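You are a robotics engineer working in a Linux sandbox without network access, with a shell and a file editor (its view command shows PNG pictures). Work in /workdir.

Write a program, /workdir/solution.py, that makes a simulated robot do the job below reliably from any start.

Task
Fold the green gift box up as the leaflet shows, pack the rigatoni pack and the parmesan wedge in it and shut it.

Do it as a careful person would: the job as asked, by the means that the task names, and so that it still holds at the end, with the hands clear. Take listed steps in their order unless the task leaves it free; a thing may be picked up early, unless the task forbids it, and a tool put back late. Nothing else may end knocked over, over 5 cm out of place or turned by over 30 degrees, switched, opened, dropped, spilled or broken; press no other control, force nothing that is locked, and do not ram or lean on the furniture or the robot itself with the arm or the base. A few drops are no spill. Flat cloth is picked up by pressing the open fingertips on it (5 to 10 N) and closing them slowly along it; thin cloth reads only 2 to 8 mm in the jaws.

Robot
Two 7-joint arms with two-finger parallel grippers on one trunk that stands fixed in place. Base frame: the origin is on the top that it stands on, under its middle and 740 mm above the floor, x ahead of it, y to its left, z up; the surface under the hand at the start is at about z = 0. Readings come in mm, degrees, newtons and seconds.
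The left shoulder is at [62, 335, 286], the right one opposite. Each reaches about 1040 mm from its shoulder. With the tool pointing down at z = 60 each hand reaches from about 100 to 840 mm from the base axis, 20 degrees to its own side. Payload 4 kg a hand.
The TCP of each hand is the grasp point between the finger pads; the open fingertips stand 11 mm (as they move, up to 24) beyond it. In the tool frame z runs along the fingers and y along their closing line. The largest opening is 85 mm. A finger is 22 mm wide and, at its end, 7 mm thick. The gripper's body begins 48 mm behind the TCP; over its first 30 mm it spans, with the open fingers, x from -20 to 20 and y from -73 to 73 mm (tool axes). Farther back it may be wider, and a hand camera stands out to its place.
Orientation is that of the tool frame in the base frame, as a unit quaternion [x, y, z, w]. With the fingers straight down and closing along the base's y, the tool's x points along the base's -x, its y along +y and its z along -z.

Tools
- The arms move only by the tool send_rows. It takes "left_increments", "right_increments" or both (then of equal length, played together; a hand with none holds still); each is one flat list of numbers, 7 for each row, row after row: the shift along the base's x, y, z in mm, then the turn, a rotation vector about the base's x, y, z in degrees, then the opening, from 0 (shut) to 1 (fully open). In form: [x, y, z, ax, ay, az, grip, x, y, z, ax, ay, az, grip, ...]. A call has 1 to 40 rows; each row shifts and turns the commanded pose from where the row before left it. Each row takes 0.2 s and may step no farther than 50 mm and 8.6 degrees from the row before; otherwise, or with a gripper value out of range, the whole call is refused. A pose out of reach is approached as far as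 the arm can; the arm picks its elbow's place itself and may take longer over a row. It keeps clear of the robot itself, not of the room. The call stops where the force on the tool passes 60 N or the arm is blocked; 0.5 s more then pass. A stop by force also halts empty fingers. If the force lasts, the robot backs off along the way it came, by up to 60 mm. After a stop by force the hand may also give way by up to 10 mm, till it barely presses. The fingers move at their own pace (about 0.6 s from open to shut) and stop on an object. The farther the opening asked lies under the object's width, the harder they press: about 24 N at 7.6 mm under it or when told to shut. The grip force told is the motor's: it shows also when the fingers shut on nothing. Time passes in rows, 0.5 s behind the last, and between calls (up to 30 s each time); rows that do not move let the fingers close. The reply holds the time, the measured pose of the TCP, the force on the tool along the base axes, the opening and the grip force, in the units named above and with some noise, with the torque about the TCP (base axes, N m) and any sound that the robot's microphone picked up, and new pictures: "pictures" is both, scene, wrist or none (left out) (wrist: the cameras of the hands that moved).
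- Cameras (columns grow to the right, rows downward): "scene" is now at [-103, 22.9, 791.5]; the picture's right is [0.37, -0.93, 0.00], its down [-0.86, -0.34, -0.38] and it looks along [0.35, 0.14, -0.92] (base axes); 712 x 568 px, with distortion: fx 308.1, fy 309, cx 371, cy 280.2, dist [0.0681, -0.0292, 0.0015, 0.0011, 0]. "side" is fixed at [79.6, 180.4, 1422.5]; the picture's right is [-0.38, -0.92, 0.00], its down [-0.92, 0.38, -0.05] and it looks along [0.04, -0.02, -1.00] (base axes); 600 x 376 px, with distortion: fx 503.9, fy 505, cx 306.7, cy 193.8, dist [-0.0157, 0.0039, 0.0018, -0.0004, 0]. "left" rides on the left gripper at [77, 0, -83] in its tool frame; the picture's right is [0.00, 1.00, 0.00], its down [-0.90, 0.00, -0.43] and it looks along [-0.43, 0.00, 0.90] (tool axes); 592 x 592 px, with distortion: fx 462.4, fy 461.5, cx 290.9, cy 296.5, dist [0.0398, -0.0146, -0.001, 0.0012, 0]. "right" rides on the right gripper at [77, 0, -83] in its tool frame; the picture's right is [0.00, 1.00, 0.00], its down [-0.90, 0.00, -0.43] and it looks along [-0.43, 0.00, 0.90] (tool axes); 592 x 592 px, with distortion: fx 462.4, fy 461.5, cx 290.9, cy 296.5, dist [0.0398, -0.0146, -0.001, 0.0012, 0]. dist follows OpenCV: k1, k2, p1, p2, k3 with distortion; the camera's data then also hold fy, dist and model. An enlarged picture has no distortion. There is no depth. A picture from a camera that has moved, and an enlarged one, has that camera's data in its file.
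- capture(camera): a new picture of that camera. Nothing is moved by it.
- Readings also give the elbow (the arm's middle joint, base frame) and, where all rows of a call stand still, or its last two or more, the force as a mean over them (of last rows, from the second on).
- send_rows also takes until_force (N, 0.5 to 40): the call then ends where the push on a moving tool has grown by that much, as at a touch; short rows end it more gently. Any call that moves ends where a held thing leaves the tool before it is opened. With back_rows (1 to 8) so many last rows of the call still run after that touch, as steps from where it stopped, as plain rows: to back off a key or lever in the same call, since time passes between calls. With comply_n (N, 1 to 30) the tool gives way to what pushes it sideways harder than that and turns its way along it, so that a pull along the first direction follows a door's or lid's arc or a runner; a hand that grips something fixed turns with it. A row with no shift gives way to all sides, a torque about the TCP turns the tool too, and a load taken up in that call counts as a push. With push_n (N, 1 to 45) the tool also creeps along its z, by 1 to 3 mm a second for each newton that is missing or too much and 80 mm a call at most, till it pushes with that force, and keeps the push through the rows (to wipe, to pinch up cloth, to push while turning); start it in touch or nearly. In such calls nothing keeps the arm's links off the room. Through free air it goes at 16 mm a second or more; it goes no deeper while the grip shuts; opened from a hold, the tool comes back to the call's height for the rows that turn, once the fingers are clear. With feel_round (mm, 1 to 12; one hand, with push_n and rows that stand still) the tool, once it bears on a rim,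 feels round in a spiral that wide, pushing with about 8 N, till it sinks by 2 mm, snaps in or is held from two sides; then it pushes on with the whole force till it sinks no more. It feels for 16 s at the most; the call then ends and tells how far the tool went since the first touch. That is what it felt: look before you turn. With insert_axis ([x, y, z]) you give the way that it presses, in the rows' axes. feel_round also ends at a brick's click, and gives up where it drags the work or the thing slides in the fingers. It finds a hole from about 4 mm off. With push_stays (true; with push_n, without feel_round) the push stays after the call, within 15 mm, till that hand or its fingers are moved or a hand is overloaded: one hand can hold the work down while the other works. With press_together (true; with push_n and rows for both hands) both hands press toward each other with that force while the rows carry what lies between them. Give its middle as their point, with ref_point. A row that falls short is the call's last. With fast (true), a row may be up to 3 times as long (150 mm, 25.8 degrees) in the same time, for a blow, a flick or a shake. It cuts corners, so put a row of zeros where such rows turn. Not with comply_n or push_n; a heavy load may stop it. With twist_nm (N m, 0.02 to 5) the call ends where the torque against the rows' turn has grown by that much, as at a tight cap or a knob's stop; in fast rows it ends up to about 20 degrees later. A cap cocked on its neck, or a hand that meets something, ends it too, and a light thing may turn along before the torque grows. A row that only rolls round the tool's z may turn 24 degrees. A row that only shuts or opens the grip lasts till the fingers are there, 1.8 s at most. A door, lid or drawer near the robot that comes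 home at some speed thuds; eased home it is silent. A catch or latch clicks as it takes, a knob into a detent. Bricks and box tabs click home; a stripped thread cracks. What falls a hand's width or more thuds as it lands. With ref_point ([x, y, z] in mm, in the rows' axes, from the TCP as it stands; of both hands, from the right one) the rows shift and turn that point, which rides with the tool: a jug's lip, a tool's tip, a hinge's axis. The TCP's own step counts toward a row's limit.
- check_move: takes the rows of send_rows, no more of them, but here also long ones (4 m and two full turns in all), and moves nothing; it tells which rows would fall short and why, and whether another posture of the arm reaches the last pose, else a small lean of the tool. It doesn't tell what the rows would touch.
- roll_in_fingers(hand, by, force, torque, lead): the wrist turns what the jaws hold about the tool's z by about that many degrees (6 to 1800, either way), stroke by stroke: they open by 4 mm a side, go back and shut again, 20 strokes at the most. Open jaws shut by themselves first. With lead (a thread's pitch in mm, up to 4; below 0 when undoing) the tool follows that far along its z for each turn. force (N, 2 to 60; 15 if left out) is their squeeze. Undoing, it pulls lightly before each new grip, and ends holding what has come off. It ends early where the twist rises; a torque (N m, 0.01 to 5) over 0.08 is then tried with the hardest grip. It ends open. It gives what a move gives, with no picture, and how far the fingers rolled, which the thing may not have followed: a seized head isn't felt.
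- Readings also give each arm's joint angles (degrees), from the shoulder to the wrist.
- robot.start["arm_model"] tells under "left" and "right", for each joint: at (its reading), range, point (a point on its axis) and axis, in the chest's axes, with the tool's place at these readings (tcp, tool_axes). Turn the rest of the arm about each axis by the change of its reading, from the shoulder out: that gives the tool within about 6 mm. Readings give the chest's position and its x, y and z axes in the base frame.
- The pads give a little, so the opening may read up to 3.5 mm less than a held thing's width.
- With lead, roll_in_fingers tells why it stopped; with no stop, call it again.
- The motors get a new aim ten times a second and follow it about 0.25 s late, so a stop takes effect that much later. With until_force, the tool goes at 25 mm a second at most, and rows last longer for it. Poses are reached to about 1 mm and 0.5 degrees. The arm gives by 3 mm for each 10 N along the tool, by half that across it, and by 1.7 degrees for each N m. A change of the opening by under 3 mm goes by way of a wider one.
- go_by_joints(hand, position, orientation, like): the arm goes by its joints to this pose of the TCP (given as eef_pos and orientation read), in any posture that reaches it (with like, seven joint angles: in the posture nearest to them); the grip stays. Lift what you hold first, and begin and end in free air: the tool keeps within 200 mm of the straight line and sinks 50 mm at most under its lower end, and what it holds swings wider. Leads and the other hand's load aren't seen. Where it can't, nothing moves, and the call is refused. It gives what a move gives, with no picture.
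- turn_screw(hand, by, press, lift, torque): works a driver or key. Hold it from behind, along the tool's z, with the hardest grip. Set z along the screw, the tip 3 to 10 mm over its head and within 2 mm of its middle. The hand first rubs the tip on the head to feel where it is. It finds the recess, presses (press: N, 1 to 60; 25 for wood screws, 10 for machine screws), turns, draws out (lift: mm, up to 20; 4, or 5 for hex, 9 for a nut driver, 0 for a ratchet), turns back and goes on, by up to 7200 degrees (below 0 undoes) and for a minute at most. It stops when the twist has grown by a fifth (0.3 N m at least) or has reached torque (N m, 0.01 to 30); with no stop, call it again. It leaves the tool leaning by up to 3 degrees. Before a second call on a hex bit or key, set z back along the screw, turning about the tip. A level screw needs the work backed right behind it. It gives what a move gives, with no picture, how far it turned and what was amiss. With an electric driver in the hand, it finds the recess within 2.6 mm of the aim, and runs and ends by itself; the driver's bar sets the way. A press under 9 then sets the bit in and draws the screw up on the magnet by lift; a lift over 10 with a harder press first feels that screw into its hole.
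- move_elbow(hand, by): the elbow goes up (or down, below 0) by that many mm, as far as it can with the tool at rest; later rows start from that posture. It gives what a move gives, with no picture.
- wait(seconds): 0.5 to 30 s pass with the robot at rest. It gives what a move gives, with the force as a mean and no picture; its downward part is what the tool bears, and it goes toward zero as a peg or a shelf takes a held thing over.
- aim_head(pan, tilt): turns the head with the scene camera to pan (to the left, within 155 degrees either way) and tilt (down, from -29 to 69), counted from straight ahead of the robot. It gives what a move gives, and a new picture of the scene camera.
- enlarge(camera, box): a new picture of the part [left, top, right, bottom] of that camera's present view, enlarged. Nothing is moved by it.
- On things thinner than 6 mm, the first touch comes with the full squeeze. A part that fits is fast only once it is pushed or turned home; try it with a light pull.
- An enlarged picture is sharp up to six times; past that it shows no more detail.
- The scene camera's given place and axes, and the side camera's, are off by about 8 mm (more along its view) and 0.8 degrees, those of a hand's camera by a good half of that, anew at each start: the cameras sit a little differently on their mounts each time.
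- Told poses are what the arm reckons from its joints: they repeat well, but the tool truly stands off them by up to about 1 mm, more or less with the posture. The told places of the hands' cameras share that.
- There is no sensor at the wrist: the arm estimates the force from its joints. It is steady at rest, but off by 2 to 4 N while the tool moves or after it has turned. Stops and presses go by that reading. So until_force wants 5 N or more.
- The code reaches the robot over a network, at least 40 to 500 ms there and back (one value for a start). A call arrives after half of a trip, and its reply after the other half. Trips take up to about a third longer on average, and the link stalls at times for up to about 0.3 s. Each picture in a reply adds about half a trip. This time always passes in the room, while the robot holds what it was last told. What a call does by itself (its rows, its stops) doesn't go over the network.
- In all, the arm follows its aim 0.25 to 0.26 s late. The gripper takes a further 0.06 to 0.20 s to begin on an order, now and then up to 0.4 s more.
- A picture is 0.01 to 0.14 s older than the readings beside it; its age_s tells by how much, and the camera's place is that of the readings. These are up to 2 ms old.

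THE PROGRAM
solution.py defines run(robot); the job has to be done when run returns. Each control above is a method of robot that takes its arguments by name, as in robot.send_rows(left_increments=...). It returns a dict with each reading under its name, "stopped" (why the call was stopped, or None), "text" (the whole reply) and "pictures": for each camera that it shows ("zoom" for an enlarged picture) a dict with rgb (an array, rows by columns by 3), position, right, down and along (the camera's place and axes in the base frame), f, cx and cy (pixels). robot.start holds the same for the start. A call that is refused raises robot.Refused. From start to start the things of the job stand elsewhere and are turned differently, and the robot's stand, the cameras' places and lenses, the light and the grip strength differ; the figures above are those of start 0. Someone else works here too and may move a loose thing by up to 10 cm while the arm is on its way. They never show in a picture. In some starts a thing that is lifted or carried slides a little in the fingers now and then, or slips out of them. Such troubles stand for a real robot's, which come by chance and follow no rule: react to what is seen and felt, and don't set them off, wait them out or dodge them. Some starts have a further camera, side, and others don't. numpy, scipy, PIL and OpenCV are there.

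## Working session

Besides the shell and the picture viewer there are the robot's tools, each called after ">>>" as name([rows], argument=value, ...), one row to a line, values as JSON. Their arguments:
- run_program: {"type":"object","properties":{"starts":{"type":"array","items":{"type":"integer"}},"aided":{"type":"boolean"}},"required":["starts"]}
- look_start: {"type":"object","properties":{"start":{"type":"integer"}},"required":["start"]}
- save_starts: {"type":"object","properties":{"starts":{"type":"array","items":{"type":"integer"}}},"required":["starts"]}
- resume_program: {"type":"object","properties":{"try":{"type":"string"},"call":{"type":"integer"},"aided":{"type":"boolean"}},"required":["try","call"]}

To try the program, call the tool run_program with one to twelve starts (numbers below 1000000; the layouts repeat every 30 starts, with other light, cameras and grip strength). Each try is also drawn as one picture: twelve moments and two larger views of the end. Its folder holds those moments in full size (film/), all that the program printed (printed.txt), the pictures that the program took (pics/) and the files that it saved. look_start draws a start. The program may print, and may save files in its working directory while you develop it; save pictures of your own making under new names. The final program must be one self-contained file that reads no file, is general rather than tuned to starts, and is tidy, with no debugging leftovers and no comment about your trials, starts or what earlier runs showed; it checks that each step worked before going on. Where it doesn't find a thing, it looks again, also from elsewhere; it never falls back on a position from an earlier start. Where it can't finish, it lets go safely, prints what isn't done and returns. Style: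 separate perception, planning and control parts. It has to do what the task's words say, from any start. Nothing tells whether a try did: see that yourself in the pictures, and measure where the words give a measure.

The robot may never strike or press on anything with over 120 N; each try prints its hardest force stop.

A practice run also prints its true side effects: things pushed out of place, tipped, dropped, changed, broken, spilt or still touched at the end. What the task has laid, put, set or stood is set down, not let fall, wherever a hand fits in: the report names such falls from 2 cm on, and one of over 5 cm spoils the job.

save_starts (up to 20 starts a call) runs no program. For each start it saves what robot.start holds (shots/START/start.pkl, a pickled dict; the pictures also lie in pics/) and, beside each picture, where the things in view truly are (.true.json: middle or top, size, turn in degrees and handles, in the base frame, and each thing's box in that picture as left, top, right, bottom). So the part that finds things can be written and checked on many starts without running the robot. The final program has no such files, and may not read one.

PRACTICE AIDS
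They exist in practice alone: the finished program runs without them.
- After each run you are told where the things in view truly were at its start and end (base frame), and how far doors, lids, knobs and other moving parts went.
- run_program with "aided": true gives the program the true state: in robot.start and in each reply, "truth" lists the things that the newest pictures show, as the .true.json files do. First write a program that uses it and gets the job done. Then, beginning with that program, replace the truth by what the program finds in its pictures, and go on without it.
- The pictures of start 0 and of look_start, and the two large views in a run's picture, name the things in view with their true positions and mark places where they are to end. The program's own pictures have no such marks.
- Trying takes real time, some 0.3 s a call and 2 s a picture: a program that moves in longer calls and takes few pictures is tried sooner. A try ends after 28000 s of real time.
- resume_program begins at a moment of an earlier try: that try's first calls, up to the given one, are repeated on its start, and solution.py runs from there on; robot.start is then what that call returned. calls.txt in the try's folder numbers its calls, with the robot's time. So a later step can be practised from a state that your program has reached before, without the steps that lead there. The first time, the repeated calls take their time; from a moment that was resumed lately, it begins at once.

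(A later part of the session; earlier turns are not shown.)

```bash
cd /workdir; cat src/sight.py src/plan.py
```

```text
# ---------------------------------------------------------------------------------------------
# Perception: what the pictures show
# ---------------------------------------------------------------------------------------------
class View:
    """One picture. `errors` holds for each camera how it sits off its told pose: [turn (deg), shift (mm)]."""

    def __init__(self, camera, picture, errors):
        self.camera, self.errors = camera, errors
        self.told_position = np.array(picture["position"], float)
        self.told_axes = np.array([picture["right"], picture["down"], picture["along"]], float)
        self.mount = np.eye(3) if camera == "scene" else self.told_axes
        self.focal = np.array([picture["f"], picture.get("fy", picture["f"])])
        self.centre = np.array([picture["cx"], picture["cy"]])
        self.distortion = picture.get("dist", np.zeros(5))
        rgb = cv2.GaussianBlur(picture["rgb"].astype(np.float32), (0, 0), 0.8)
        darkest = rgb.min(axis=2)
        white = np.median(rgb[darkest >= np.percentile(darkest, 80)], axis=0)
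        red, green, blue = np.moveaxis(rgb / white, 2, 0)
        self.size = red.shape
        self.tint = green - red
        self.green = (np.minimum(green - red, green - 0.9 * blue) / (green + 0.02) > 0.17).astype(np.float32)
        self.yellow = ((red - blue > 0.16 * red + 0.015) & (red > green) & (red - green < 0.44 * (red - blue))).astype(np.float32)
        self.pale = self.yellow * (red - blue < 0.325 * red)
        self.brown = np.clip(red - green, 0.0, None)

    @property
    def position(self):
        return self.told_position + self.errors[self.camera][3:] @ self.mount

    def project(self, points):
        """Pixels (column, row) of points of the base frame."""
        turn = cv2.Rodrigues(np.radians(self.errors[self.camera][:3] @ self.mount))[0]
        local = (points - self.position) @ turn @ self.told_axes.T
        x, y = np.moveaxis(np.clip(local[..., :2] / np.maximum(local[..., 2:], 1.0), -1.6, 1.6), -1, 0)
        k1, k2, p1, p2, k3 = self.distortion
        r2 = np.minimum(x * x + y * y, 2.6)
        radial = 1 + r2 * (k1 + r2 * (k2 + r2 * k3))
        bent = np.stack([x * radial + 2 * p1 * x * y + p2 * (r2 + 2 * x * x),
                         y * radial + p1 * (r2 + 2 * y * y) + 2 * p2 * x * y], axis=-1)
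        return bent * self.focal + self.centre

    def pixels_per_mm(self, points):
        return self.focal[0] / np.maximum((points - self.position) @ self.told_axes[2], 1.0)

    def shows(self, pixels):
        return ((pixels > 2) & (pixels < np.array(self.size[::-1]) - 3)).all(axis=-1)

    @staticmethod
    def sample(image, pixels):
        return map_coordinates(image, [pixels[..., 1], pixels[..., 0]], order=1)

    def face_height(self, frame):
        """Which face of a panel is turned toward the camera."""
        return CARD if (self.position - frame[:3, 3]) @ frame[:3, 2] > CARD / 2 else 0.0

    def faces(self, box):
        """{panel: corners of the face that is turned toward the camera}"""
        return {panel: placed(frame, OUTLINES[panel], self.face_height(frame)) for panel, frame in box.frames().items()}

    def silhouette(self, box):
        return filled(self.size, [self.project(face) for face in self.faces(box).values()])


class Plan:
    """A level grid of points round (x, y), for pictures as seen from straight above."""

    def __init__(self, x, y, half_x, half_y, step, z=0.0):
        self.corner, self.step = np.array([x - half_x, y - half_y]), step
        xs, ys = np.arange(0.0, 2 * half_x + 1e-6, step), np.arange(0.0, 2 * half_y + 1e-6, step)
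        self.points = np.stack(np.broadcast_arrays(xs[None, :] + x - half_x, ys[:, None] + y - half_y, z), axis=-1)

    def of(self, view, image):
        return view.sample(image, view.project(self.points))

    def place(self, cells):
        return self.corner + self.step * np.asarray(cells, float)


def placed(frame, flat_points, z):
    return flat_points @ frame[:3, :2].T + frame[:3, 2] * z + frame[:3, 3]


def filled(size, polygons):
    mask = np.zeros(size, np.float32)
    for polygon in polygons:
        cv2.fillPoly(mask, [np.round(polygon * 8).astype(np.int32)], 1.0, shift=3)
    return mask


def _edge_samples(spacing=5.0):
    """{panel: (points along its outline, their outward normals)}"""
    samples = {}
    for panel, corners in OUTLINES.items():
        sense = np.sign(cv2.contourArea(corners.astype(np.float32), oriented=True))
        points, normals = [], []
        for a, b in zip(corners, np.roll(corners, -1, axis=0)):
            length = np.linalg.norm(b - a)
            count = max(1, int((length - 4.0) / spacing))
            points += [a + (b - a) * (0.5 + (k - (count - 1) / 2) * spacing / length) for k in range(count)]
            normals += [sense * np.array([b[1] - a[1], a[0] - b[0]]) / length] * count
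        samples[panel] = np.array(points), np.array(normals)
    return samples


EDGE_SAMPLES = _edge_samples()


class Outline:
    """Where one view shows green end, looked for within `reach` mm of the outline that `box` would have."""

    def __init__(self, view, box, reach):
        self.view = view
        frames = box.frames()
        self.heights = {panel: view.face_height(frame) for panel, frame in frames.items()}
        points = self._points(frames, 0.0, 0.0)
        pixels, scale = view.project(points), view.pixels_per_mm(points)
        along = view.project(self._points(frames, 0.0, 1.0)) - pixels
        normals = along[:, ::-1] * [1, -1] / np.maximum(np.linalg.norm(along, axis=1, keepdims=True), 1e-6)
        width = ((view.project(self._points(frames, 1.0, 0.0)) - pixels) * normals).sum(axis=1) / scale
        normals *= (np.sign(width) * scale)[:, None]
        body = view.silhouette(box)
        bare = view.sample(body, pixels + 3.0 * normals) + view.sample(body, pixels + 7.0 * normals) == 0
        expected = bare & (np.abs(width) > 0.2) & view.shows(pixels + 4.0 * normals) & view.shows(pixels - 4.0 * normals)

        offsets = np.arange(-reach - 3.0, reach + 3.01, 0.25)
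        lines = pixels[expected, None] + offsets[:, None] * normals[expected, None]
        tint, green = view.sample(view.tint, lines), view.sample(view.green, lines)
        fall = (tint[:, 8:-16] - tint[:, 16:-8]) * (green[:, :-24] > 0.5) * (green[:, 24:] < 0.5) * view.shows(lines[:, 24:])
        fall = np.maximum(fall, 0.0)
        best = (fall * (1.0 - 0.5 * np.abs(offsets[12:-12]) / reach)).argmax(axis=1)
        weights = fall * (np.abs(np.arange(fall.shape[1]) - best[:, None]) <= 4)
        found = fall.max(axis=1) > 0.02
        offset = (weights @ offsets[12:-12])[found] / weights.sum(axis=1)[found]

        self.expected = int(expected.sum())
        self.chosen = np.flatnonzero(expected)[found]
        self.seen = pixels[self.chosen] + offset[:, None] * normals[self.chosen]
        self.normals = normals[self.chosen] / scale[self.chosen, None] ** 2

    def _points(self, frames, out, along):
        return np.vstack([placed(frames[panel], points + out * normals + along * normals[:, ::-1] * [1, -1], self.heights[panel])
                          for panel, (points, normals) in EDGE_SAMPLES.items()])

    def misses(self, frames):
        """How many mm the outline of the panels in these frames lies outside of the one seen."""
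        pixels = self.view.project(self._points(frames, 0.0, 0.0)[self.chosen])
        return ((pixels - self.seen) * self.normals).sum(axis=1)


def search_box(view, guess, yaws):
    """Where, turned by one of `yaws`, a box folded like `guess` covers most of the green."""
    step, half = 4.0, 300.0
    plan = Plan(250.0, 0.0, 350.0 + half, 420.0 + half, step)
    green = plan.of(view, view.green - 0.25).astype(np.float32)
    eye, cells = view.position, int(2 * half / step) + 1
    results = []
    for yaw in yaws:
        shadows = [eye[:2] + (face - eye)[:, :2] * eye[2] / (eye[2] - face[:, 2:])
                   for face in view.faces(guess.moved_to(guess.x, guess.y, yaw)).values()]
        shape = filled((cells, cells), [(shadow - [guess.x, guess.y] + half) / step for shadow in shadows])
        rim = cv2.dilate(shape, np.ones((9, 9))) - shape
        _, score, _, cell = cv2.minMaxLoc(cv2.matchTemplate(green, shape - rim, cv2.TM_CCORR))
        results.append((score, *(plan.place(cell) + half), yaw))
    return guess.moved_to(*max(results)[1:])


def fit_box(views, box, reaches, creases=(), cameras=()):
    """Fits the box's place, the given creases and the given cameras' errors to the outlines seen.
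    Returns the box and the share of its outline that was seen where it should be."""
    errors = views[0].errors
    start = np.hstack([box.x, box.y, box.yaw, *(box.folds[crease] for crease in creases), *(errors[name] for name in cameras)])
    prior = np.hstack([start[:3 + len(creases)], np.zeros(6 * len(cameras))])
    spread = np.hstack([50.0, 50.0, 20.0, [10.0] * len(creases), [0.6, 0.6, 0.6, 6.0, 6.0, 6.0] * len(cameras)])

    def applied(values):
        errors.update(zip(cameras, values[3 + len(creases):].reshape(-1, 6).copy()))
        return box.moved_to(*values[:3]).folded(dict(zip(creases, values[3:])))

    def misses(values):
        frames = applied(values).frames()
        return np.hstack([outline.misses(frames) for outline in outlines])

    def residuals(values):
        miss = misses(values) / (reach / 4)
        return np.hstack([miss / (1 + miss ** 2) ** 0.25, (values - prior) / spread])

    values = start
    for reach in reaches:
        outlines = [Outline(view, applied(values), reach) for view in views]
        values = least_squares(residuals, values, x_scale=spread, xtol=1e-5, ftol=1e-4, max_nfev=15).x
    share = (np.abs(misses(values)) < 0.6 * reaches[-1]).sum() / max(1, sum(outline.expected for outline in outlines))
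    return applied(values), share


def find_food(view, food, plan):
    """The yellow patch that is most like the food: (how well the shapes agree, from 0 to 1, its frame)."""
    yellow = cv2.morphologyEx((plan.of(view, view.yellow) > 0.5).astype(np.uint8), cv2.MORPH_CLOSE, np.ones((3, 3)))
    pale = plan.of(view, view.pale)
    best = 0.0, None
    for contour in cv2.findContours(yellow, cv2.RETR_EXTERNAL, cv2.CHAIN_APPROX_SIMPLE)[0]:
        hull = plan.place(cv2.convexHull(contour)[:, 0]).astype(np.float32)
        moments = cv2.moments(hull)
        if not 1000.0 < moments["m00"] < 9000.0:
            continue
        patch = filled(yellow.shape, [contour[:, 0]]) * yellow > 0
        if (pale[patch].mean() > 0.5) != food.pale:
            continue
        axis = np.degrees(np.arctan2(2 * moments["mu11"], moments["mu20"] - moments["mu02"])) / 2
        for yaw in (axis, axis + 180.0):
            frame = Frame(moments["m10"] / moments["m00"], moments["m01"] / moments["m00"], yaw)
            outline = frame.placed(food.outline).astype(np.float32)
            common = cv2.intersectConvexConvex(hull, outline)[0]
            match = common / (moments["m00"] + cv2.contourArea(outline) - common)
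            if match > best[0]:
                best = match, frame
    return best


def leaflet_foot(view, box):
    """The least x of the leaflet's foot, told from the green of its lowest pictures."""
    plan = Plan(450.0, 0.0, 150.0, 450.0, 2.0)
    prints = view.green * (cv2.dilate(view.silhouette(box), np.ones((11, 11))) == 0)
    cells = cv2.morphologyEx((plan.of(view, prints) > 0.5).astype(np.uint8), cv2.MORPH_OPEN, np.ones((5, 5))) > 0
    return plan.points[cells][:, 0].min() - PRINT_MARGIN if cells.any() else None


PRINT_MARGIN = 22.0


class Eyes:
    """Takes pictures and tells from them where the things are."""

    def __init__(self, robot):
        self.robot = robot
        self.errors = {camera: np.zeros(6) for camera in ("scene", *HAND.values())}
        self.reaches = (20.0, 12.0, 8.0)
        self.head = View("scene", robot.aim_head(pan=0.0, tilt=66.0)["pictures"]["scene"], self.errors)

    def view(self, camera):
        return View(camera, self.robot.capture(camera=camera)["pictures"][camera], self.errors)

    def close_up(self, box):
        pixels = self.head.project(np.vstack(list(self.head.faces(box).values())))
        corners = np.clip([pixels.min(axis=0) - 14.0, pixels.max(axis=0) + 14.0], 0.0, self.head.size[::-1])
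        return View("scene", self.robot.enlarge(camera="scene", box=corners.ravel().tolist())["pictures"]["zoom"], self.errors)

    def box(self, guess, creases=(), turns=40.0):
        """The box and its close-up: near where it is expected, or else wherever it is now."""
        for search in (False, True):
            if search:
                guess = search_box(self.view("scene"), guess, guess.yaw + np.arange(-turns, turns + 1, 4.0))
            view = self.close_up(guess)
            box, share = fit_box([view], guess, self.reaches, creases)
            if share > 0.45:
                return box, view
        raise Trouble("the box is not to be seen")

    def calibrate(self, box, views):
        """Finds how the cameras sit on their mounts from their views of the flat blank."""
        before = dict(self.errors)
        box, share = fit_box([self.close_up(box), *views], box, (20.0, 12.0, 6.0, 3.0, 2.0), cameras=list(self.errors))
        if share < 0.5:
            self.errors.update(before)
            raise Trouble("the cameras do not agree on the blank")
        self.reaches = (12.0, 6.0, 3.0, 2.5)
        return box

    def leaflet_foot(self, box):
        foot = leaflet_foot(self.view("scene"), box)
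        if foot is None:
            raise Trouble("the leaflet is not to be seen")
        return foot

    def food(self, food, cameras, near=None):
        """Where the food lies on the table, by the first of the cameras that shows it well; None if none shows it."""
        plan = Plan(near.x, near.y, 200.0, 200.0, 1.0, FOOD_MIDDLE) if near else Plan(280.0, 0.0, 350.0, 650.0, 2.0, FOOD_MIDDLE)
        best = 0.4, None
        for camera in cameras:
            best = max(best, find_food(self.view(camera), food, plan), key=lambda found: found[0])
            if best[0] > 0.72:
                break
        return best[1]


# ---------------------------------------------------------------------------------------------
# Planning: hand poses and paths
# ---------------------------------------------------------------------------------------------
def on_flap(radius, angle):
    """(out, up) from its crease of a point on the underside of a flap folded by `angle`."""
    return np.array([radius * cosd(angle) + CARD / 2 * sind(angle),
                     radius * sind(angle) + CARD / 2 * (1 - cosd(angle))])


def lifting_arc(length, angles, squeeze):
    """(out, up) of fingers that press `squeeze` mm into a flap's edge and raise it."""
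    return [on_flap(length, a) - squeeze * np.array([cosd(a), sind(a) / 2]) for a in angles]


def flap_pose(box, flap, side, out, up, aside=0.0):
    """The sides of both fingers toward the edge of a flap, `out` from its crease.
    As `aside` goes to 1 the fingers draw together on their own side, to leave room for the other hand."""
    if flap == "inner":
        return box.pose(0.0, side * (STRIP_MIDDLE + out + HALF_PAD), up, lean_v=side * 1.0, facing=side * -90.0, gap=10.0)
    _, (hinge, _), (way, _) = CREASES[flap]
    return box.pose(hinge + way * (out + HALF_PAD), side * 44.0 * aside, up, lean_u=way * 1.5, lean_v=side * 4.0 * aside,
                    facing=side * -180.0, gap=FULL_GAP - 70.0 * aside)


# For each fold angle of an ear: the height of the fingers, their leans along u and v and their facing.
# They keep the gripper's linkage off the ear's top edge and, at the back, under the lid's wing.
EAR_POSTURES = {-1: np.array([(-32, 12, -19, 0, -190), (10, 12, -21, 0, -195), (35, 17, -19, 3, -195), (60, 25, -11, 6, -190),
                              (90, 30, 0, 9, -180), (120, 22, 10, 9, -180), (155, 11, 17, 6, -180)], float),
                1: np.array([(-40, 17, 0, 50, -155), (30, 17, 0, 44, -155), (60, 22, 0, 28, -165), (90, 28, -4, 14, -175),
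                             (120, 22, -10, 9, -180), (155, 11, -15, 6, -180)], float)}


def ear_pose(box, wall, side, angle, radius=36.0):
    """Shut fingers against the outer face of an ear folded by `angle`; wall is 1 at the back, -1 in front."""
    z, lean_u, lean_v, facing = (np.interp(angle, EAR_POSTURES[wall][:, 0], column) for column in EAR_POSTURES[wall].T[1:])
    along, outward = np.array([-wall * sind(angle), cosd(angle)]), np.array([wall * cosd(angle), sind(angle)])
    hinge = np.array([wall * (HALF_DEPTH + z * cosd(box.folds["back" if wall > 0 else "front"])), EAR_HINGE])
    u, v = hinge + radius * along + (CARD / 2 + np.abs(outward) @ [HALF_PAD, 10.0]) * outward
    return box.pose(u, side * v, z, lean_u, side * lean_v, side * facing)


def straddle_pose(box, side, v, z, lean, gap, outer):
    """Fingers across a side wall, with the end of the outer or the inner pad at (v, z)."""
    half = (-1 if outer else 1) * gap / 2
    return box.pose(0.0, side * (v + half * cosd(lean)), z - half * sind(lean), 8.0, side * lean, side * -178.0, gap)


def lid_pose(box, side, back, lid, lean=0.0, depth=-9.5, gap=0.0, du=0.0):
    """The fingers `depth` below the tuck flap's crease, with the back wall and the lid folded by these angles."""
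    u = HALF_DEPTH + WALL * cosd(back) + LID * cosd(back + lid) - depth * sind(lean)
    z = CARD / 2 + WALL * sind(back) + LID * sind(back + lid) - depth * cosd(lean)
    return box.pose(u + du, side * 25.0, z, lean_u=lean, facing=side * -90.0, gap=gap)


def station(side, facing, aside=False):
    """A pose in free air beside the box, or far aside of it, where a hand waits and turns."""
    x, y, z = (310.0, 335.0, 240.0) if aside else (280.0, 210.0, 215.0)
    return hand_pose(x, side * y, z, facing=side * facing, gap=FULL_GAP * aside)


def tuck_pinch(box, side, facing, lid, lean, above=9.0, gap=0.0):
    """Fingers across the tuck flap of the standing box, their ends `above` its crease."""
    u, _, z = box.folded({"lid": lid}).spot("lid", TUCK_HINGE, 0.0)
    return box.pose(u + above * sind(lean), side * 35.0, z + above * cosd(lean), lean, side * 6.0, side * facing, gap)


def wing_pose(box, side, angle, radius=42.0):
    """Shut fingers against the outer face of a wing of the upright lid."""
    hinge = box.spot("back", LID_HINGE, 0.0)
    along, outward = np.array([-sind(angle), cosd(angle)]), np.array([cosd(angle), sind(angle)])
    u, v = [hinge[0], WING_HINGE] + radius * along + (CARD / 2 + np.abs(outward) @ [HALF_PAD, 9.0]) * outward
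    lean_u, lean_v = np.interp(angle, [0.0, 90.0, 160.0], [2.0, -5.0, -16.0]), np.interp(angle, [60.0, 160.0], [8.0, 13.0])
    return box.pose(u, side * v, hinge[2] + 63.0, lean_u, side * lean_v, side * -180.0)


def corner_pose(box, side, lid, tuck, on_lid, on_tuck, clear=0.0):
    """One finger end on the lid and one on the tuck flap, so far from the crease between them."""
    folded = box.folded({"lid": lid, "tuck": tuck})
    rear, front = folded.spot("lid", TUCK_HINGE - on_lid, 0.0, 0.0), folded.spot("tuck", TUCK_HINGE + on_tuck, 0.0, -clear)
    (u, _, z), (du, _, dz) = (rear + front) / 2, rear - front
    return box.pose(u, side * 38.0, z, np.degrees(np.arctan2(-dz, du)), side * 3.0, side * -90.0, np.hypot(du, dz))


def hook_pose(box, side, lid, lean, on_lid=14.0, gap=FULL_GAP):
    """Open fingers over the tuck flap, the farther one against the back of the lid."""
    u, _, z = box.folded({"lid": lid}).spot("lid", TUCK_HINGE - on_lid, 0.0, 0.0)
    return box.pose(u - gap / 2 * cosd(lean), side * 38.0, z + gap / 2 * sind(lean), lean, side * 3.0, side * -90.0, gap)


def wall_top_pose(box, side):
    """Open fingers on the top of a finished side wall, clear of the lid."""
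    return box.pose(-2.0, side * 93.0, WALL + CARD + 1.0, lean_v=side * 16.0, facing=side * 90.0, gap=70.0)


def blank_shift(box, foot):
    """How far the flat blank lies from where its tuck flap can be lifted."""
    end = min(foot, 430.0) - 55.0 - 49.0 * abs(sind(box.yaw))
    return np.array([end - box.placed([TUCK_HINGE + TUCK, 0.0])[0], -box.placed([110.0, 0.0])[1]])


def calibration_poses(box):
    """Pairs of poses from which the hands' cameras see the flat blank from several sides."""
    x, y = box.placed([80.0, 0.0])
    return [{side: hand_pose(max(x + ahead, 200.0), y + side * out, 215.0, facing=side * facing, gap=FULL_GAP) for side in HAND}
            for ahead, out, facing in ((110.0, 130.0, 0.0), (20.0, 130.0, 80.0), (90.0, 190.0, -70.0))]


def awkwardness(side, pose, foot):
    """What speaks against a low hand pose; infinite where the arm cannot take it or would meet something."""
    def room_to_leaflet(point):
        return (foot - point[0]) * cosd(LEAFLET_LEAN) + point[2] * sind(LEAFLET_LEAN)

    wrist, camera = wrist_of(pose), pose[:3] + tool_axes(pose) @ [92.0, 0.0, -107.0]
    twist = abs(azimuth(side, pose) - pose[5])
    if (np.linalg.norm(wrist - shoulder(side)) < 258.0 or twist > 163.0 or room_to_leaflet(wrist) < 70.0 or camera[2] < 42.0
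            or min(np.hypot(*point[:2]) for point in (wrist, camera, camera - shoulder(side))) < 110.0):
        return np.inf
    return max(0.0, 35.0 - room_to_leaflet(camera)) + 0.1 * max(0.0, abs(wrist[1]) - 380.0) + 0.1 * max(0.0, twist - 130.0)


def plan_carry(side, food, spot, goals, most_lean, foot, facing_now=None):
    """The easiest way to carry food level from `spot` to one of the `goals`, as poses at the height of the grip.
    Near its own shoulder the arm only reaches the table if the hand leans, which it can along the food's length."""
    best = np.inf, None
    for turn, lean in product((0.0, 180.0), np.arange(-most_lean, most_lean + 1, 5.0)):
        def pose_at(x, y, yaw):
            return Frame(x, y, yaw).pose(0.0, 0.0, max(food.grip_height, 3.0 + HALF_PAD * sind(abs(lean))), lean, 0.0, turn)

        first = pose_at(spot.x, spot.y, spot.yaw)
        heading = azimuth(side, first)
        start = np.array([spot.x, spot.y, heading + wrapped(first[5] - heading) - turn])
        base = abs(lean) + awkwardness(side, pose_at(*start), foot)
        if facing_now is not None:
            base += 0.2 * abs(start[2] + turn - facing_now)
        for goal, half_turns in product(goals, (-1, 0, 1)):
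            spin = wrapped(2 * (goal.yaw - start[2])) / 2 + 180.0 * half_turns
            cost = base + 0.05 * abs(spin) + 0.05 * goal.distance(goals[0]) + 0.1 * abs(goal.yaw - goals[0].yaw)
            if cost < best[0]:
                path = [pose_at(*place) for place in np.linspace(start, [goal.x, goal.y, start[2] + spin], 7)]
                cost += max(awkwardness(side, pose, foot) for pose in path[1:])
                best = min(best, (cost, path), key=lambda plan: plan[0])
    return best[1]


def parking_spots(side, foot):
    """Places beside the room that the folding takes up, the best first."""
    return [Frame(x, side * (348.0 + 0.4 * abs(yaw)), yaw)
            for x in np.linspace(min(330.0, foot - 80.0), 230.0, 4) for yaw in (0.0, 20.0, -20.0, 35.0, -35.0)]


def in_the_way(food, spot):
    return np.abs(spot.placed(food.outline)[:, 1]).min() < 296.0 or abs(spot.y) < 330.0
```

```bash
cd /workdir; cat src/steps.py
```

```text
# ---------------------------------------------------------------------------------------------
# The steps of the job
# ---------------------------------------------------------------------------------------------
def stand_by(hands, facings):
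    """Brings the hands {side: facing as for the left hand, or None to keep it} to their stations."""
    hands.move({side: np.append(station(side, 0.0)[:5], hands.aim[side][5:]) for side in facings})
    for side, facing in facings.items():
        if facing is not None and (abs(hands.aim[side][5] - side * facing) > 1.0 or hands.elbow_astray(side)):
            hands.go_by_joints(side, station(side, facing))


def stand_aside(hands, sides=(LEFT, RIGHT)):
    """Takes the hands out of the middle, with their cameras on the sides of the table."""
    for side in sides:
        if abs(hands.aim[side][5]) > 45.0 or hands.elbow_astray(side):
            stand_by(hands, {side: 0.0})
    hands.move({side: station(side, 0.0, aside=True) for side in sides})


def let_go(hands):
    """Opens what the fingers pinch and draws both hands up out of the work."""
    for side in HAND:
        pose = hands.measured(side)
        if pose[2] < 200.0:
            pose = opened(pose, min(FULL_GAP, pose[6] + 14.0))
            hands.move({side: [pose, pose, withdrawn(pose, 70.0), at_height(withdrawn(pose, 70.0), max(215.0, pose[2] + 70.0))]}, step=20)
    stand_by(hands, {LEFT: None, RIGHT: None})


def come_over(hands, side, pose):
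    """Brings a hand to a pose above the table; for a large turn it goes by its station."""
    if abs(pose[5] - hands.aim[side][5]) > 50.0:
        stand_by(hands, {side: side * (pose[5] - azimuth(side, pose) + azimuth(side, station(side, 0.0)))})
    hands.move({side: [at_height(pose, max(pose[2], min(hands.aim[side][2], 170.0))), pose]})


def grip_food(hands, side, food, pose):
    hands.move({side: with_gap(pose, FULL_GAP)}, until_force=12.0)
    hands.move({side: [with_gap(pose, 0.0)] * 4})
    show(hands, f'grip {food.name}', [side], q=True)  # dev
    if not food.widths[0] < hands.width(side) < food.widths[1]:
        raise Trouble(f"the {food.name} is not between the fingers")


def set_down(hands, side, pose, gap):
    hands.move({side: [shifted(pose, z=12.0), pose]}, step=8, carrying=True)
    hands.move({side: [opened(pose, gap)] * 3})
    hands.move({side: withdrawn(opened(pose, gap), 110.0)}, step=25)


def carry_food(hands, side, food, path):
    """Grips the food at the first pose of the path and carries it close over the table to the last."""
    grip_food(hands, side, food, path[0])
    hands.move({side: shifted(path[0], z=16.0)}, step=8, carrying=True)
    hands.move({side: [shifted(pose, z=16.0) for pose in path[1:]]}, step=25, turn=6, carrying=True)
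    show(hands, 'carried', [side], q=True)  # dev


def lower_into_box(hands, side, food, box):
    """Lifts the food that is held beside the box over its wall and sets it down inside."""
    beside = shifted(hands.aim[side], z=-16.0)
    inside = np.concatenate([box.placed([1.0, 0.0]), [beside[2] + food.packed_height - food.grip_height], beside[3:]])
    try:
        hands.move({side: [shifted(beside, z=80.0), at_height(inside, beside[2] + 80.0)]}, step=25, carrying=True)
        hands.move({side: shifted(inside, z=12.0)}, until_force=8.0, carrying=True)
    except Trouble:
        if hands.width(side) > food.widths[0]:
            hands.move({side: [at_height(hands.aim[side], beside[2] + 80.0), shifted(beside, z=80.0)]}, step=25)
            set_down(hands, side, beside, FULL_GAP)
        raise
    show(hands, 'in', [side], q=True)  # dev
    set_down(hands, side, inside, food.packed_gap)


def drag_blank(hands, box, shift):
    """Slides the flat blank under two fingers of the farther hand. It follows a good half of their way."""
    side = RIGHT if box.placed([165.0, 0.0])[1] > 0.0 else LEFT
    start = box.pose(165.0, side * 20.0, -3.5, facing=-box.yaw, gap=50.0)
    end = shifted(start, *(shift * (1.5 + 7.0 / np.linalg.norm(shift))))
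    hands.move({side: [at_height(start, 120.0), at_height(start, 10.0)]})
    hands.move({side: start}, step=5)
    hands.move({side: end}, step=3)
    show(hands, f'dragged {shift}', [side], q=True)  # dev
    hands.move({side: at_height(end, 120.0)})


def press_down(hands, side, pose, via=(), depth=4.0):
    """Sets shut fingers on the card at `pose` and leaves them pressing."""
    hands.move({side: [*via, at_height(pose, 16.0)]})
    hands.move({side: at_height(pose, -depth)}, step=7)


def hold_down(hands, side, pose, depth):
    press_down(hands, side, pose, via=[at_height(pose, 100.0)], depth=depth)
    show(hands, 'hold', [side], q=True)  # dev


def pushed_out(hands, side, box, flap):
    """How far the edge of a flap holds the fingers off their aim."""
    outward = flap_pose(box, flap, side, 1.0, 0.0) - flap_pose(box, flap, side, 0.0, 0.0)
    return float(hands.give(side) @ outward[:3])


def feel_edge(hands, side, box, flap, length):
    """Finds the table and the edge of a flat flap by touch: (height of the table, length of the flap)."""
    hands.move({side: [flap_pose(box, flap, side, length + 8, up) for up in (5.0, -1.5)]}, step=7)
    table = hands.measured(side)[2] - 0.2
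    for out in length - np.array([4.0, 7.0, 10.0]):
        hands.move({side: [at_height(hands.aim[side], table), flap_pose(box, flap, side, out, table)]}, step=4)
        if pushed_out(hands, side, box, flap) > 2.2:  # dry
            return table, out + pushed_out(hands, side, box, flap)
    raise Trouble(f"the edge of the {flap} was not felt")


def lift_edge(hands, side, box, flap, length, angle, squeezes):
    """Lifts a flat flap by friction on its edge, so far that it stays off the table when let go."""
    for squeeze in squeezes:
        table, felt = feel_edge(hands, side, box, flap, length)
        arc = [flap_pose(box, flap, side, out, up + table)
               for out, up in lifting_arc(felt, np.arange(0.0, angle + 1, 4.0), squeeze)]
        hands.move({side: arc[:9]}, step=8)
        held = pushed_out(hands, side, box, flap) > 1.3
        show(hands, f'{flap} table {table:.1f} felt {felt:.1f} held {held}', [side])  # dev
        if held:
            hands.move({side: arc[9:]}, step=8)
        hands.move({side: flap_pose(box, flap, side, felt + 6, hands.aim[side][2])}, step=12)
        if held:  # dry
            return felt
    raise Trouble(f"the {flap} slipped off the fingers")


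def raise_flap(hands, side, box, flap, length):
    """Lifts the front wall or the tuck flap off the table, then gets behind it and stands it up."""
    felt = length - 1.0
    if box.folds[flap] < 9.0:
        felt = lift_edge(hands, side, box, flap, length, 40.0, (6.5, 8.0, 5.5, 9.0, 7.0))
    hands.move({side: flap_pose(box, flap, side, felt + 6, 2.0)}, step=12)
    show(hands, 'let go', [side])  # dev
    angles = range(12, 93, 8)
    hands.move({side: [flap_pose(box, flap, side, out, up - np.interp(a, [50, 90], [9, 16]), np.interp(a, [55, 90], [0, 1]))
                       for a, (out, up) in zip(angles, lifting_arc(felt, angles, 2.5))]}, step=9)
    show(hands, 'again', [side])  # dev


def stand_up_tuck(hands, box, side):
    """Raises the tuck flap and leaves it pinched by `side`, as a handle for the whole blank."""
    other = -side
    stand_by(hands, {side: -150.0, other: 90.0})
    hold_down(hands, other, box.pose(160.0, other * 32.0, 0.0, lean_v=other * 21.0, facing=other * 90.0), 8.0)
    above = flap_pose(box, "tuck", side, TUCK + 8, 120.0)
    hands.move({side: [box.pose(TUCK_HINGE + 40, side * 130.0, 200.0, facing=side * -150.0, gap=FULL_GAP), above,
                       at_height(above, 10.0)]})
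    raise_flap(hands, side, box, "tuck", TUCK)
    hands.move({side: [flap_pose(box, "tuck", side, *on_flap(40.0, a), aside=1.0) for a in (100, 112)]}, step=8)
    hands.move({side: [flap_pose(box, "tuck", side, *point, aside=1.0) for point in ((10.0, 45.0), (25.0, 75.0))]}, step=15)
    show(hands, 'tuck up', [side])  # dev
    hands.move({side: [lid_pose(box, side, 0, 0, depth=-75.0, gap=70.0, du=20.0),
                       lid_pose(box, side, 0, 0, depth=-28.0, gap=70.0, du=15.0)]})
    hands.move({side: [lid_pose(box, side, 0, 0, depth=-28.0, gap=20.0), lid_pose(box, side, 0, 0, gap=16.0),
                       *[lid_pose(box, side, 0, 0)] * 3]}, step=8)
    show(hands, 'pinched')  # dev
    if not 1.0 < hands.width(side) < 7.0:
        raise Trouble("the tuck flap is not between the fingers")
    hands.move({other: [withdrawn(hands.aim[other], 30.0), hand_pose(215.0, other * 105.0, 50.0, facing=other * 60.0)]})


def fold_back(hands, box, side):
    """With the tuck flap pinched: creases the back wall well past upright and brings it back."""
    other = -side
    hold = box.pose(35.0, other * 185.0, 0.0, lean_u=6.0, facing=other * 60.0)
    press_down(hands, other, hold, via=[at_height(hold, 45.0)], depth=5.0)
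    hands.move({side: [lid_pose(box, side, *angles)
                       for angles in ((5, 8), (20, 16), (42, 20), (64, 26), (64, 26, 28), (64, 26))]}, step=20)
    show(hands, 'up', [side])  # dev
    hands.move({side: lid_pose(box, side, 64, 26, gap=56.0, du=-26.0)}, step=6)
    show(hands, 'open', [side])  # dev
    hands.move({side: lid_pose(box, side, 64, 26, depth=11.0, gap=56.0, du=-26.0)}, step=6)
    show(hands, 'down', [side])  # dev
    hands.move({side: [lid_pose(box, side, 64, 26, depth=11.0, gap=14.0, du=-5.0),
                       *[lid_pose(box, side, 64, 26, depth=11.0)] * 3]}, step=6)
    show(hands, 'deep', [side])  # dev
    if not 1.0 < hands.width(side) < 8.0:
        raise Trouble("the lid is not between the fingers")
    for leg in ([(78, 8, 8), (90, -5, 12), (105, -20, 10)], [(122, -32, 2), (136, -40, -5)], [(150, -48, -10)], [(158, -52, -13)]):
        hands.move({side: [lid_pose(box, side, *angles, depth=11.0) for angles in leg]}, step=10)
        show(hands, str(leg[-1]), [side])  # dev
    hands.wait(15)
    show(hands, 'held', [side])  # dev
    hands.move({side: [lid_pose(box, side, *angles, depth=11.0)
                       for angles in ((140, -44, -6), (120, -32, 2), (104, -22, 8), (90, -12, 12))]}, step=10)
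    hands.move({other: [at_height(hands.aim[other], 40.0), station(other, 90.0)]})


def carry_by_lid(hands, goal, side):
    there = lid_pose(goal, side, 90, -12, 12, depth=11.0)
    hands.move({side: [shifted(hands.aim[side], z=4.0), shifted(there, z=4.0), there]}, step=12)
    show(hands, 'carried', [side])  # dev
    hands.move({side: [with_gap(there, 60.0)] * 2 + [withdrawn(with_gap(there, 60.0), 80.0)]})


def fold_front(hands, box, side):
    """Raises the front wall and creases it well past upright."""
    other = -side
    stand_by(hands, {side: -120.0, other: -150.0})
    above = flap_pose(box, "front", side, WALL + 8, 200.0)
    hands.move({side: [box.pose(-40.0, side * 30.0, 265.0, facing=side * -120.0, gap=FULL_GAP), above,
                       at_height(above, 10.0)]})
    hold = box.pose(22.0, other * 30.0, 0.0, lean_u=-3.0, lean_v=other * 25.0, facing=side * 168.0)
    press_down(hands, other, hold, depth=11.0,
               via=[box.pose(20.0, other * 200.0, 170.0, facing=side * 150.0), withdrawn(hold, 110.0)])
    show(hands, 'hold', [other], q=True)  # dev
    raise_flap(hands, side, box, "front", WALL - 1)
    for leg in ((100, 115, 130), (140,), (148,), (156,)):
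        hands.move({side: [flap_pose(box, "front", side, *on_flap(48.0, a), aside=1.0) for a in leg]}, step=7)
        show(hands, str(leg[-1]), [side])  # dev
    hands.wait(15)
    show(hands, 'held', [side])  # dev
    hands.move({side: [*(flap_pose(box, "front", side, *on_flap(48.0, a), aside=1.0) for a in (135, 115, 95, 75)),
                       flap_pose(box, "front", side, 16.0, 90.0, aside=1.0)]}, step=12)
    hands.move({other: withdrawn(hands.aim[other], 100.0)})


def shift_by_front(hands, box, goal, side):
    """Pinches the front wall and slides the box to `goal`."""
    def pinch(at, z, gap):
        return at.pose(-HALF_DEPTH, side * 42.0, z, lean_v=side * 10.0, facing=side * -90.0, gap=gap)

    stand_by(hands, {side: -90.0})
    hands.move({side: [pinch(box, 110.0, 50.0), pinch(box, 42.0, 50.0)]})
    hands.move({side: [pinch(box, 42.0, 0.0)] * 4})
    if not 1.0 < hands.width(side) < 7.0:
        raise Trouble("the front wall is not between the fingers")
    hands.move({side: [pinch(box, 43.0, 0.0), pinch(goal, 43.0, 0.0), pinch(goal, 42.0, 0.0)]}, step=12)
    hands.move({side: [*[pinch(goal, 42.0, 30.0)] * 2, pinch(goal, 100.0, 30.0)]})


def fold_ear(hands, box, side, wall):
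    """Creases an ear almost flat against its wall, so that it stays across the box."""
    start = ear_pose(box, wall, side, EAR_POSTURES[wall][0, 0])
    outside = shifted(start, y=side * 30.0 * (wall > 0))
    hands.move({side: [at_height(outside, 90.0), outside, start]})
    hands.move({side: [ear_pose(box, wall, side, a) for a in (-16, 0, 16, 32, 48, 64, 80, 96, 112, 128, 140, 152)]}, step=12)
    show(hands, 'ear 152', [side])  # dev
    hands.wait(8)
    hands.move({side: [ear_pose(box, wall, side, a) for a in (125, 100, 80, 62)]}, step=15)
    hands.move({side: withdrawn(hands.aim[side], 85.0)})
    show(hands, 'ear free', [side])  # dev


def stand_wall_upright(hands, box, side, wall):
    """Pinches a wall's folded ear and draws the wall a little past upright."""
    name = "back" if wall > 0 else "front"
    ear = f"{HAND[side]} {name} ear"

    def pinch(angle, gap):
        u, v, z = box.folded({name: angle, ear: 90.0}).spot(ear, wall * (HALF_DEPTH + 32.0), side * (EAR_HINGE + 34.0))
        return box.pose(u, v, z, lean_u=wall * (82.0 - angle), facing=side * -180.0, gap=gap)

    start = pinch(79.0, 40.0)
    hands.move({side: [at_height(start, 100.0), start, *[with_gap(start, 0.0)] * 4]})
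    hands.move({side: [pinch(a, 0.0) for a in np.linspace(79.0, 97.0, 5)]}, step=8)
    show(hands, 'pulled', [side])  # dev
    hands.move({side: [*[pinch(97.0, 40.0)] * 3, at_height(pinch(97.0, 40.0), 100.0)]})


def roll_side(hands, box, side):
    """Raises a side wall, rolls its inner wall over the ears and presses the tabs home."""
    length = INNER + STRIP / 2
    above = flap_pose(box, "inner", side, length + 8, 90.0)
    hands.move({side: [above, at_height(above, 10.0)]})
    lift_edge(hands, side, box, "inner", length, 75.0, (4.5, 6.0, 3.5, 7.0, 5.0))
    show(hands, 'I free', [side], q=True)  # dev
    hands.move({side: [straddle_pose(box, side, 240.0, 70.0, 0.0, 0.0, False), straddle_pose(box, side, 240.0, 12.0, 0.0, 0.0, False)]})
    hands.move({side: [straddle_pose(box, side, *point, False) for point in
                       ((228, 12, 0, 0), (200, 34, 0, 0), (166, 65, 8, 20), (136, 82, 18, 40), (92, 87, 30, 50), (56, 77, 32, 46))]}, step=12)
    show(hands, 'over', [side])  # dev
    hands.move({side: [straddle_pose(box, side, HALF_WIDTH + CARD / 2, *point, True)
                       for point in ((45, 25, 49), (35, 15, 43), (27, 6, 30))]}, step=6)

    def astride(u, z, lean, gap):
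        return box.pose(u, side * (HALF_WIDTH - STRIP / 2), z, lean_u=lean, facing=side * -178.0, gap=gap)

    hands.move({side: [astride(0.0, 24.0, 8.0, 14.0), astride(0.0, 24.0, 8.0, 10.0), astride(20.0, 22.0, -35.0, 10.0)]}, step=10)
    show(hands, 'astride', [side], q=True)  # dev
    clicks = hands.clicks
    for z in (7, 3, -1, -4):
        hands.move({side: astride(20.0, z, -35.0, 9.0)}, step=4)
        show(hands, f'press {z}', [side])  # dev
        if hands.clicks >= clicks + 2:
            break
    hands.move({side: [astride(20.0, 24.0, -35.0, 9.0), *[astride(20.0, 26.0, -35.0, 30.0)] * 2, astride(20.0, 100.0, -20.0, 30.0)]}, step=15)
    return hands.clicks - clicks


def pinch_tuck(hands, box, side, facing):
    """Takes the tuck flap of the standing box and holds the lid upright with it."""
    lid, upright = box.folds["lid"], 90.0 - box.folds["back"]
    start = shifted(tuck_pinch(box, side, facing, lid, 6.0, gap=64.0), x=7.0)
    hands.move({side: [withdrawn(start, 70.0), start]})
    hands.move({side: [tuck_pinch(box, side, facing, lid + 4.0, 12.0, gap=20.0), *[tuck_pinch(box, side, facing, lid + 4.0, 12.0)] * 3]}, step=10)
    if not 1.0 < hands.width(side) < 7.0:
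        raise Trouble("the tuck flap is not between the fingers")
    hands.move({side: [tuck_pinch(box, side, facing, angle, lean, above=4.0)
                       for angle, lean in zip(np.linspace(lid + 4.0, upright, 4), (12.0, 8.0, 4.0, 0.0))]}, step=6)
    show(hands, 'upright', [side], q=True)  # dev


def fold_wing(hands, box, side):
    """While the other hand holds the lid upright: creases a wing almost flat against the lid."""
    start = wing_pose(box, side, -22.0)
    hands.move({side: [withdrawn(start, 70.0), start]})
    for leg in ((0, 20, 40, 60, 80), (100, 120, 140, 162)):
        hands.move({side: [wing_pose(box, side, angle) for angle in leg]}, step=12)
        show(hands, str(leg[-1]))  # dev
    hands.wait(10)
    hands.move({side: [*(wing_pose(box, side, angle) for angle in (135, 110, 90, 70)), withdrawn(wing_pose(box, side, 70), 70.0)]}, step=15)
    show(hands, 'wing free')  # dev


def let_go_of_tuck(hands, side):
    pose = with_gap(hands.aim[side], 64.0)
    hands.move({side: [pose, pose, withdrawn(pose, 75.0)]}, step=20)


def hold_wall_top(hands, box, side):
    top = wall_top_pose(box, side)
    hands.move({side: [withdrawn(top, 120.0), withdrawn(top, 10.0)]})
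    hands.move({side: shifted(top, z=-16.0)}, step=6)
    show(hands, 'wall top', [side], q=True)  # dev


def crease_tuck(hands, box, side):
    """With the tuck flap pinched: tips the lid back and the hand forward, which bends the flap."""
    upright = 90.0 - box.folds["back"]
    for leg in (((-10, -12), (-22, -25)), ((-34, -40), (-46, -55))):
        hands.move({side: [tuck_pinch(box, side, -90.0, upright - 3 + lid, lean) for lid, lean in leg]}, step=14)
        show(hands, f'crease {leg[-1]}')  # dev
    hands.wait(4)
    hands.move({side: [tuck_pinch(box, side, -90.0, upright - 3 + lid, lean) for lid, lean in ((-34, -45), (-22, -38), (-10, -38))]}, step=14)
    let_go_of_tuck(hands, side)
    show(hands, 'creased', [side], q=True)  # dev


def close_lid(hands, box, side):
    """Draws the lid down with one finger while the other steers the tuck flap in behind the front wall."""
    lid = box.folds["back"] + box.folds["lid"] - 90.0
    box = box.folded({"back": 90.0})
    start = hook_pose(box, side, lid - 8.0, 0.0)
    hands.move({side: [shifted(start, z=75.0), start]})
    for leg in (((lid + 8, 0), (10, 6)), ((25, 14),), ((40, 22),)):
        hands.move({side: [hook_pose(box, side, *point) for point in leg]}, step=14)
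        show(hands, f'hook {leg[-1]}')  # dev
    for point in ((43, 52, 18, 42, 8), (45, 72, 22, 40), (48, 92, 30, 38), (52, 110, 40, 36), (60, 110, 42, 34), (69, 108, 44, 31)):
        hands.move({side: corner_pose(box, side, *point)}, step=6)
        show(hands, f'corner {point}', [side])  # dev
    for lid, lean, gap, z in ((70, 4, 50, 0), (70, 18, 44, 0), (82, 14, 30, 0), (88, 0, 26, 0), (90, 0, 26, -3), (90, 0, 26, -6)):
        hands.move({side: shifted(hook_pose(box, side, lid, lean, on_lid=44.0, gap=gap), z=z)}, step=6)
        show(hands, f'press {lid:.0f}', [side])  # dev
    hands.wait(15)
    hands.move({side: shifted(hands.aim[side], z=20.0)}, step=5)
    show(hands, 'off', [side])  # dev
    hands.move({side: shifted(hands.aim[side], z=80.0)})
```

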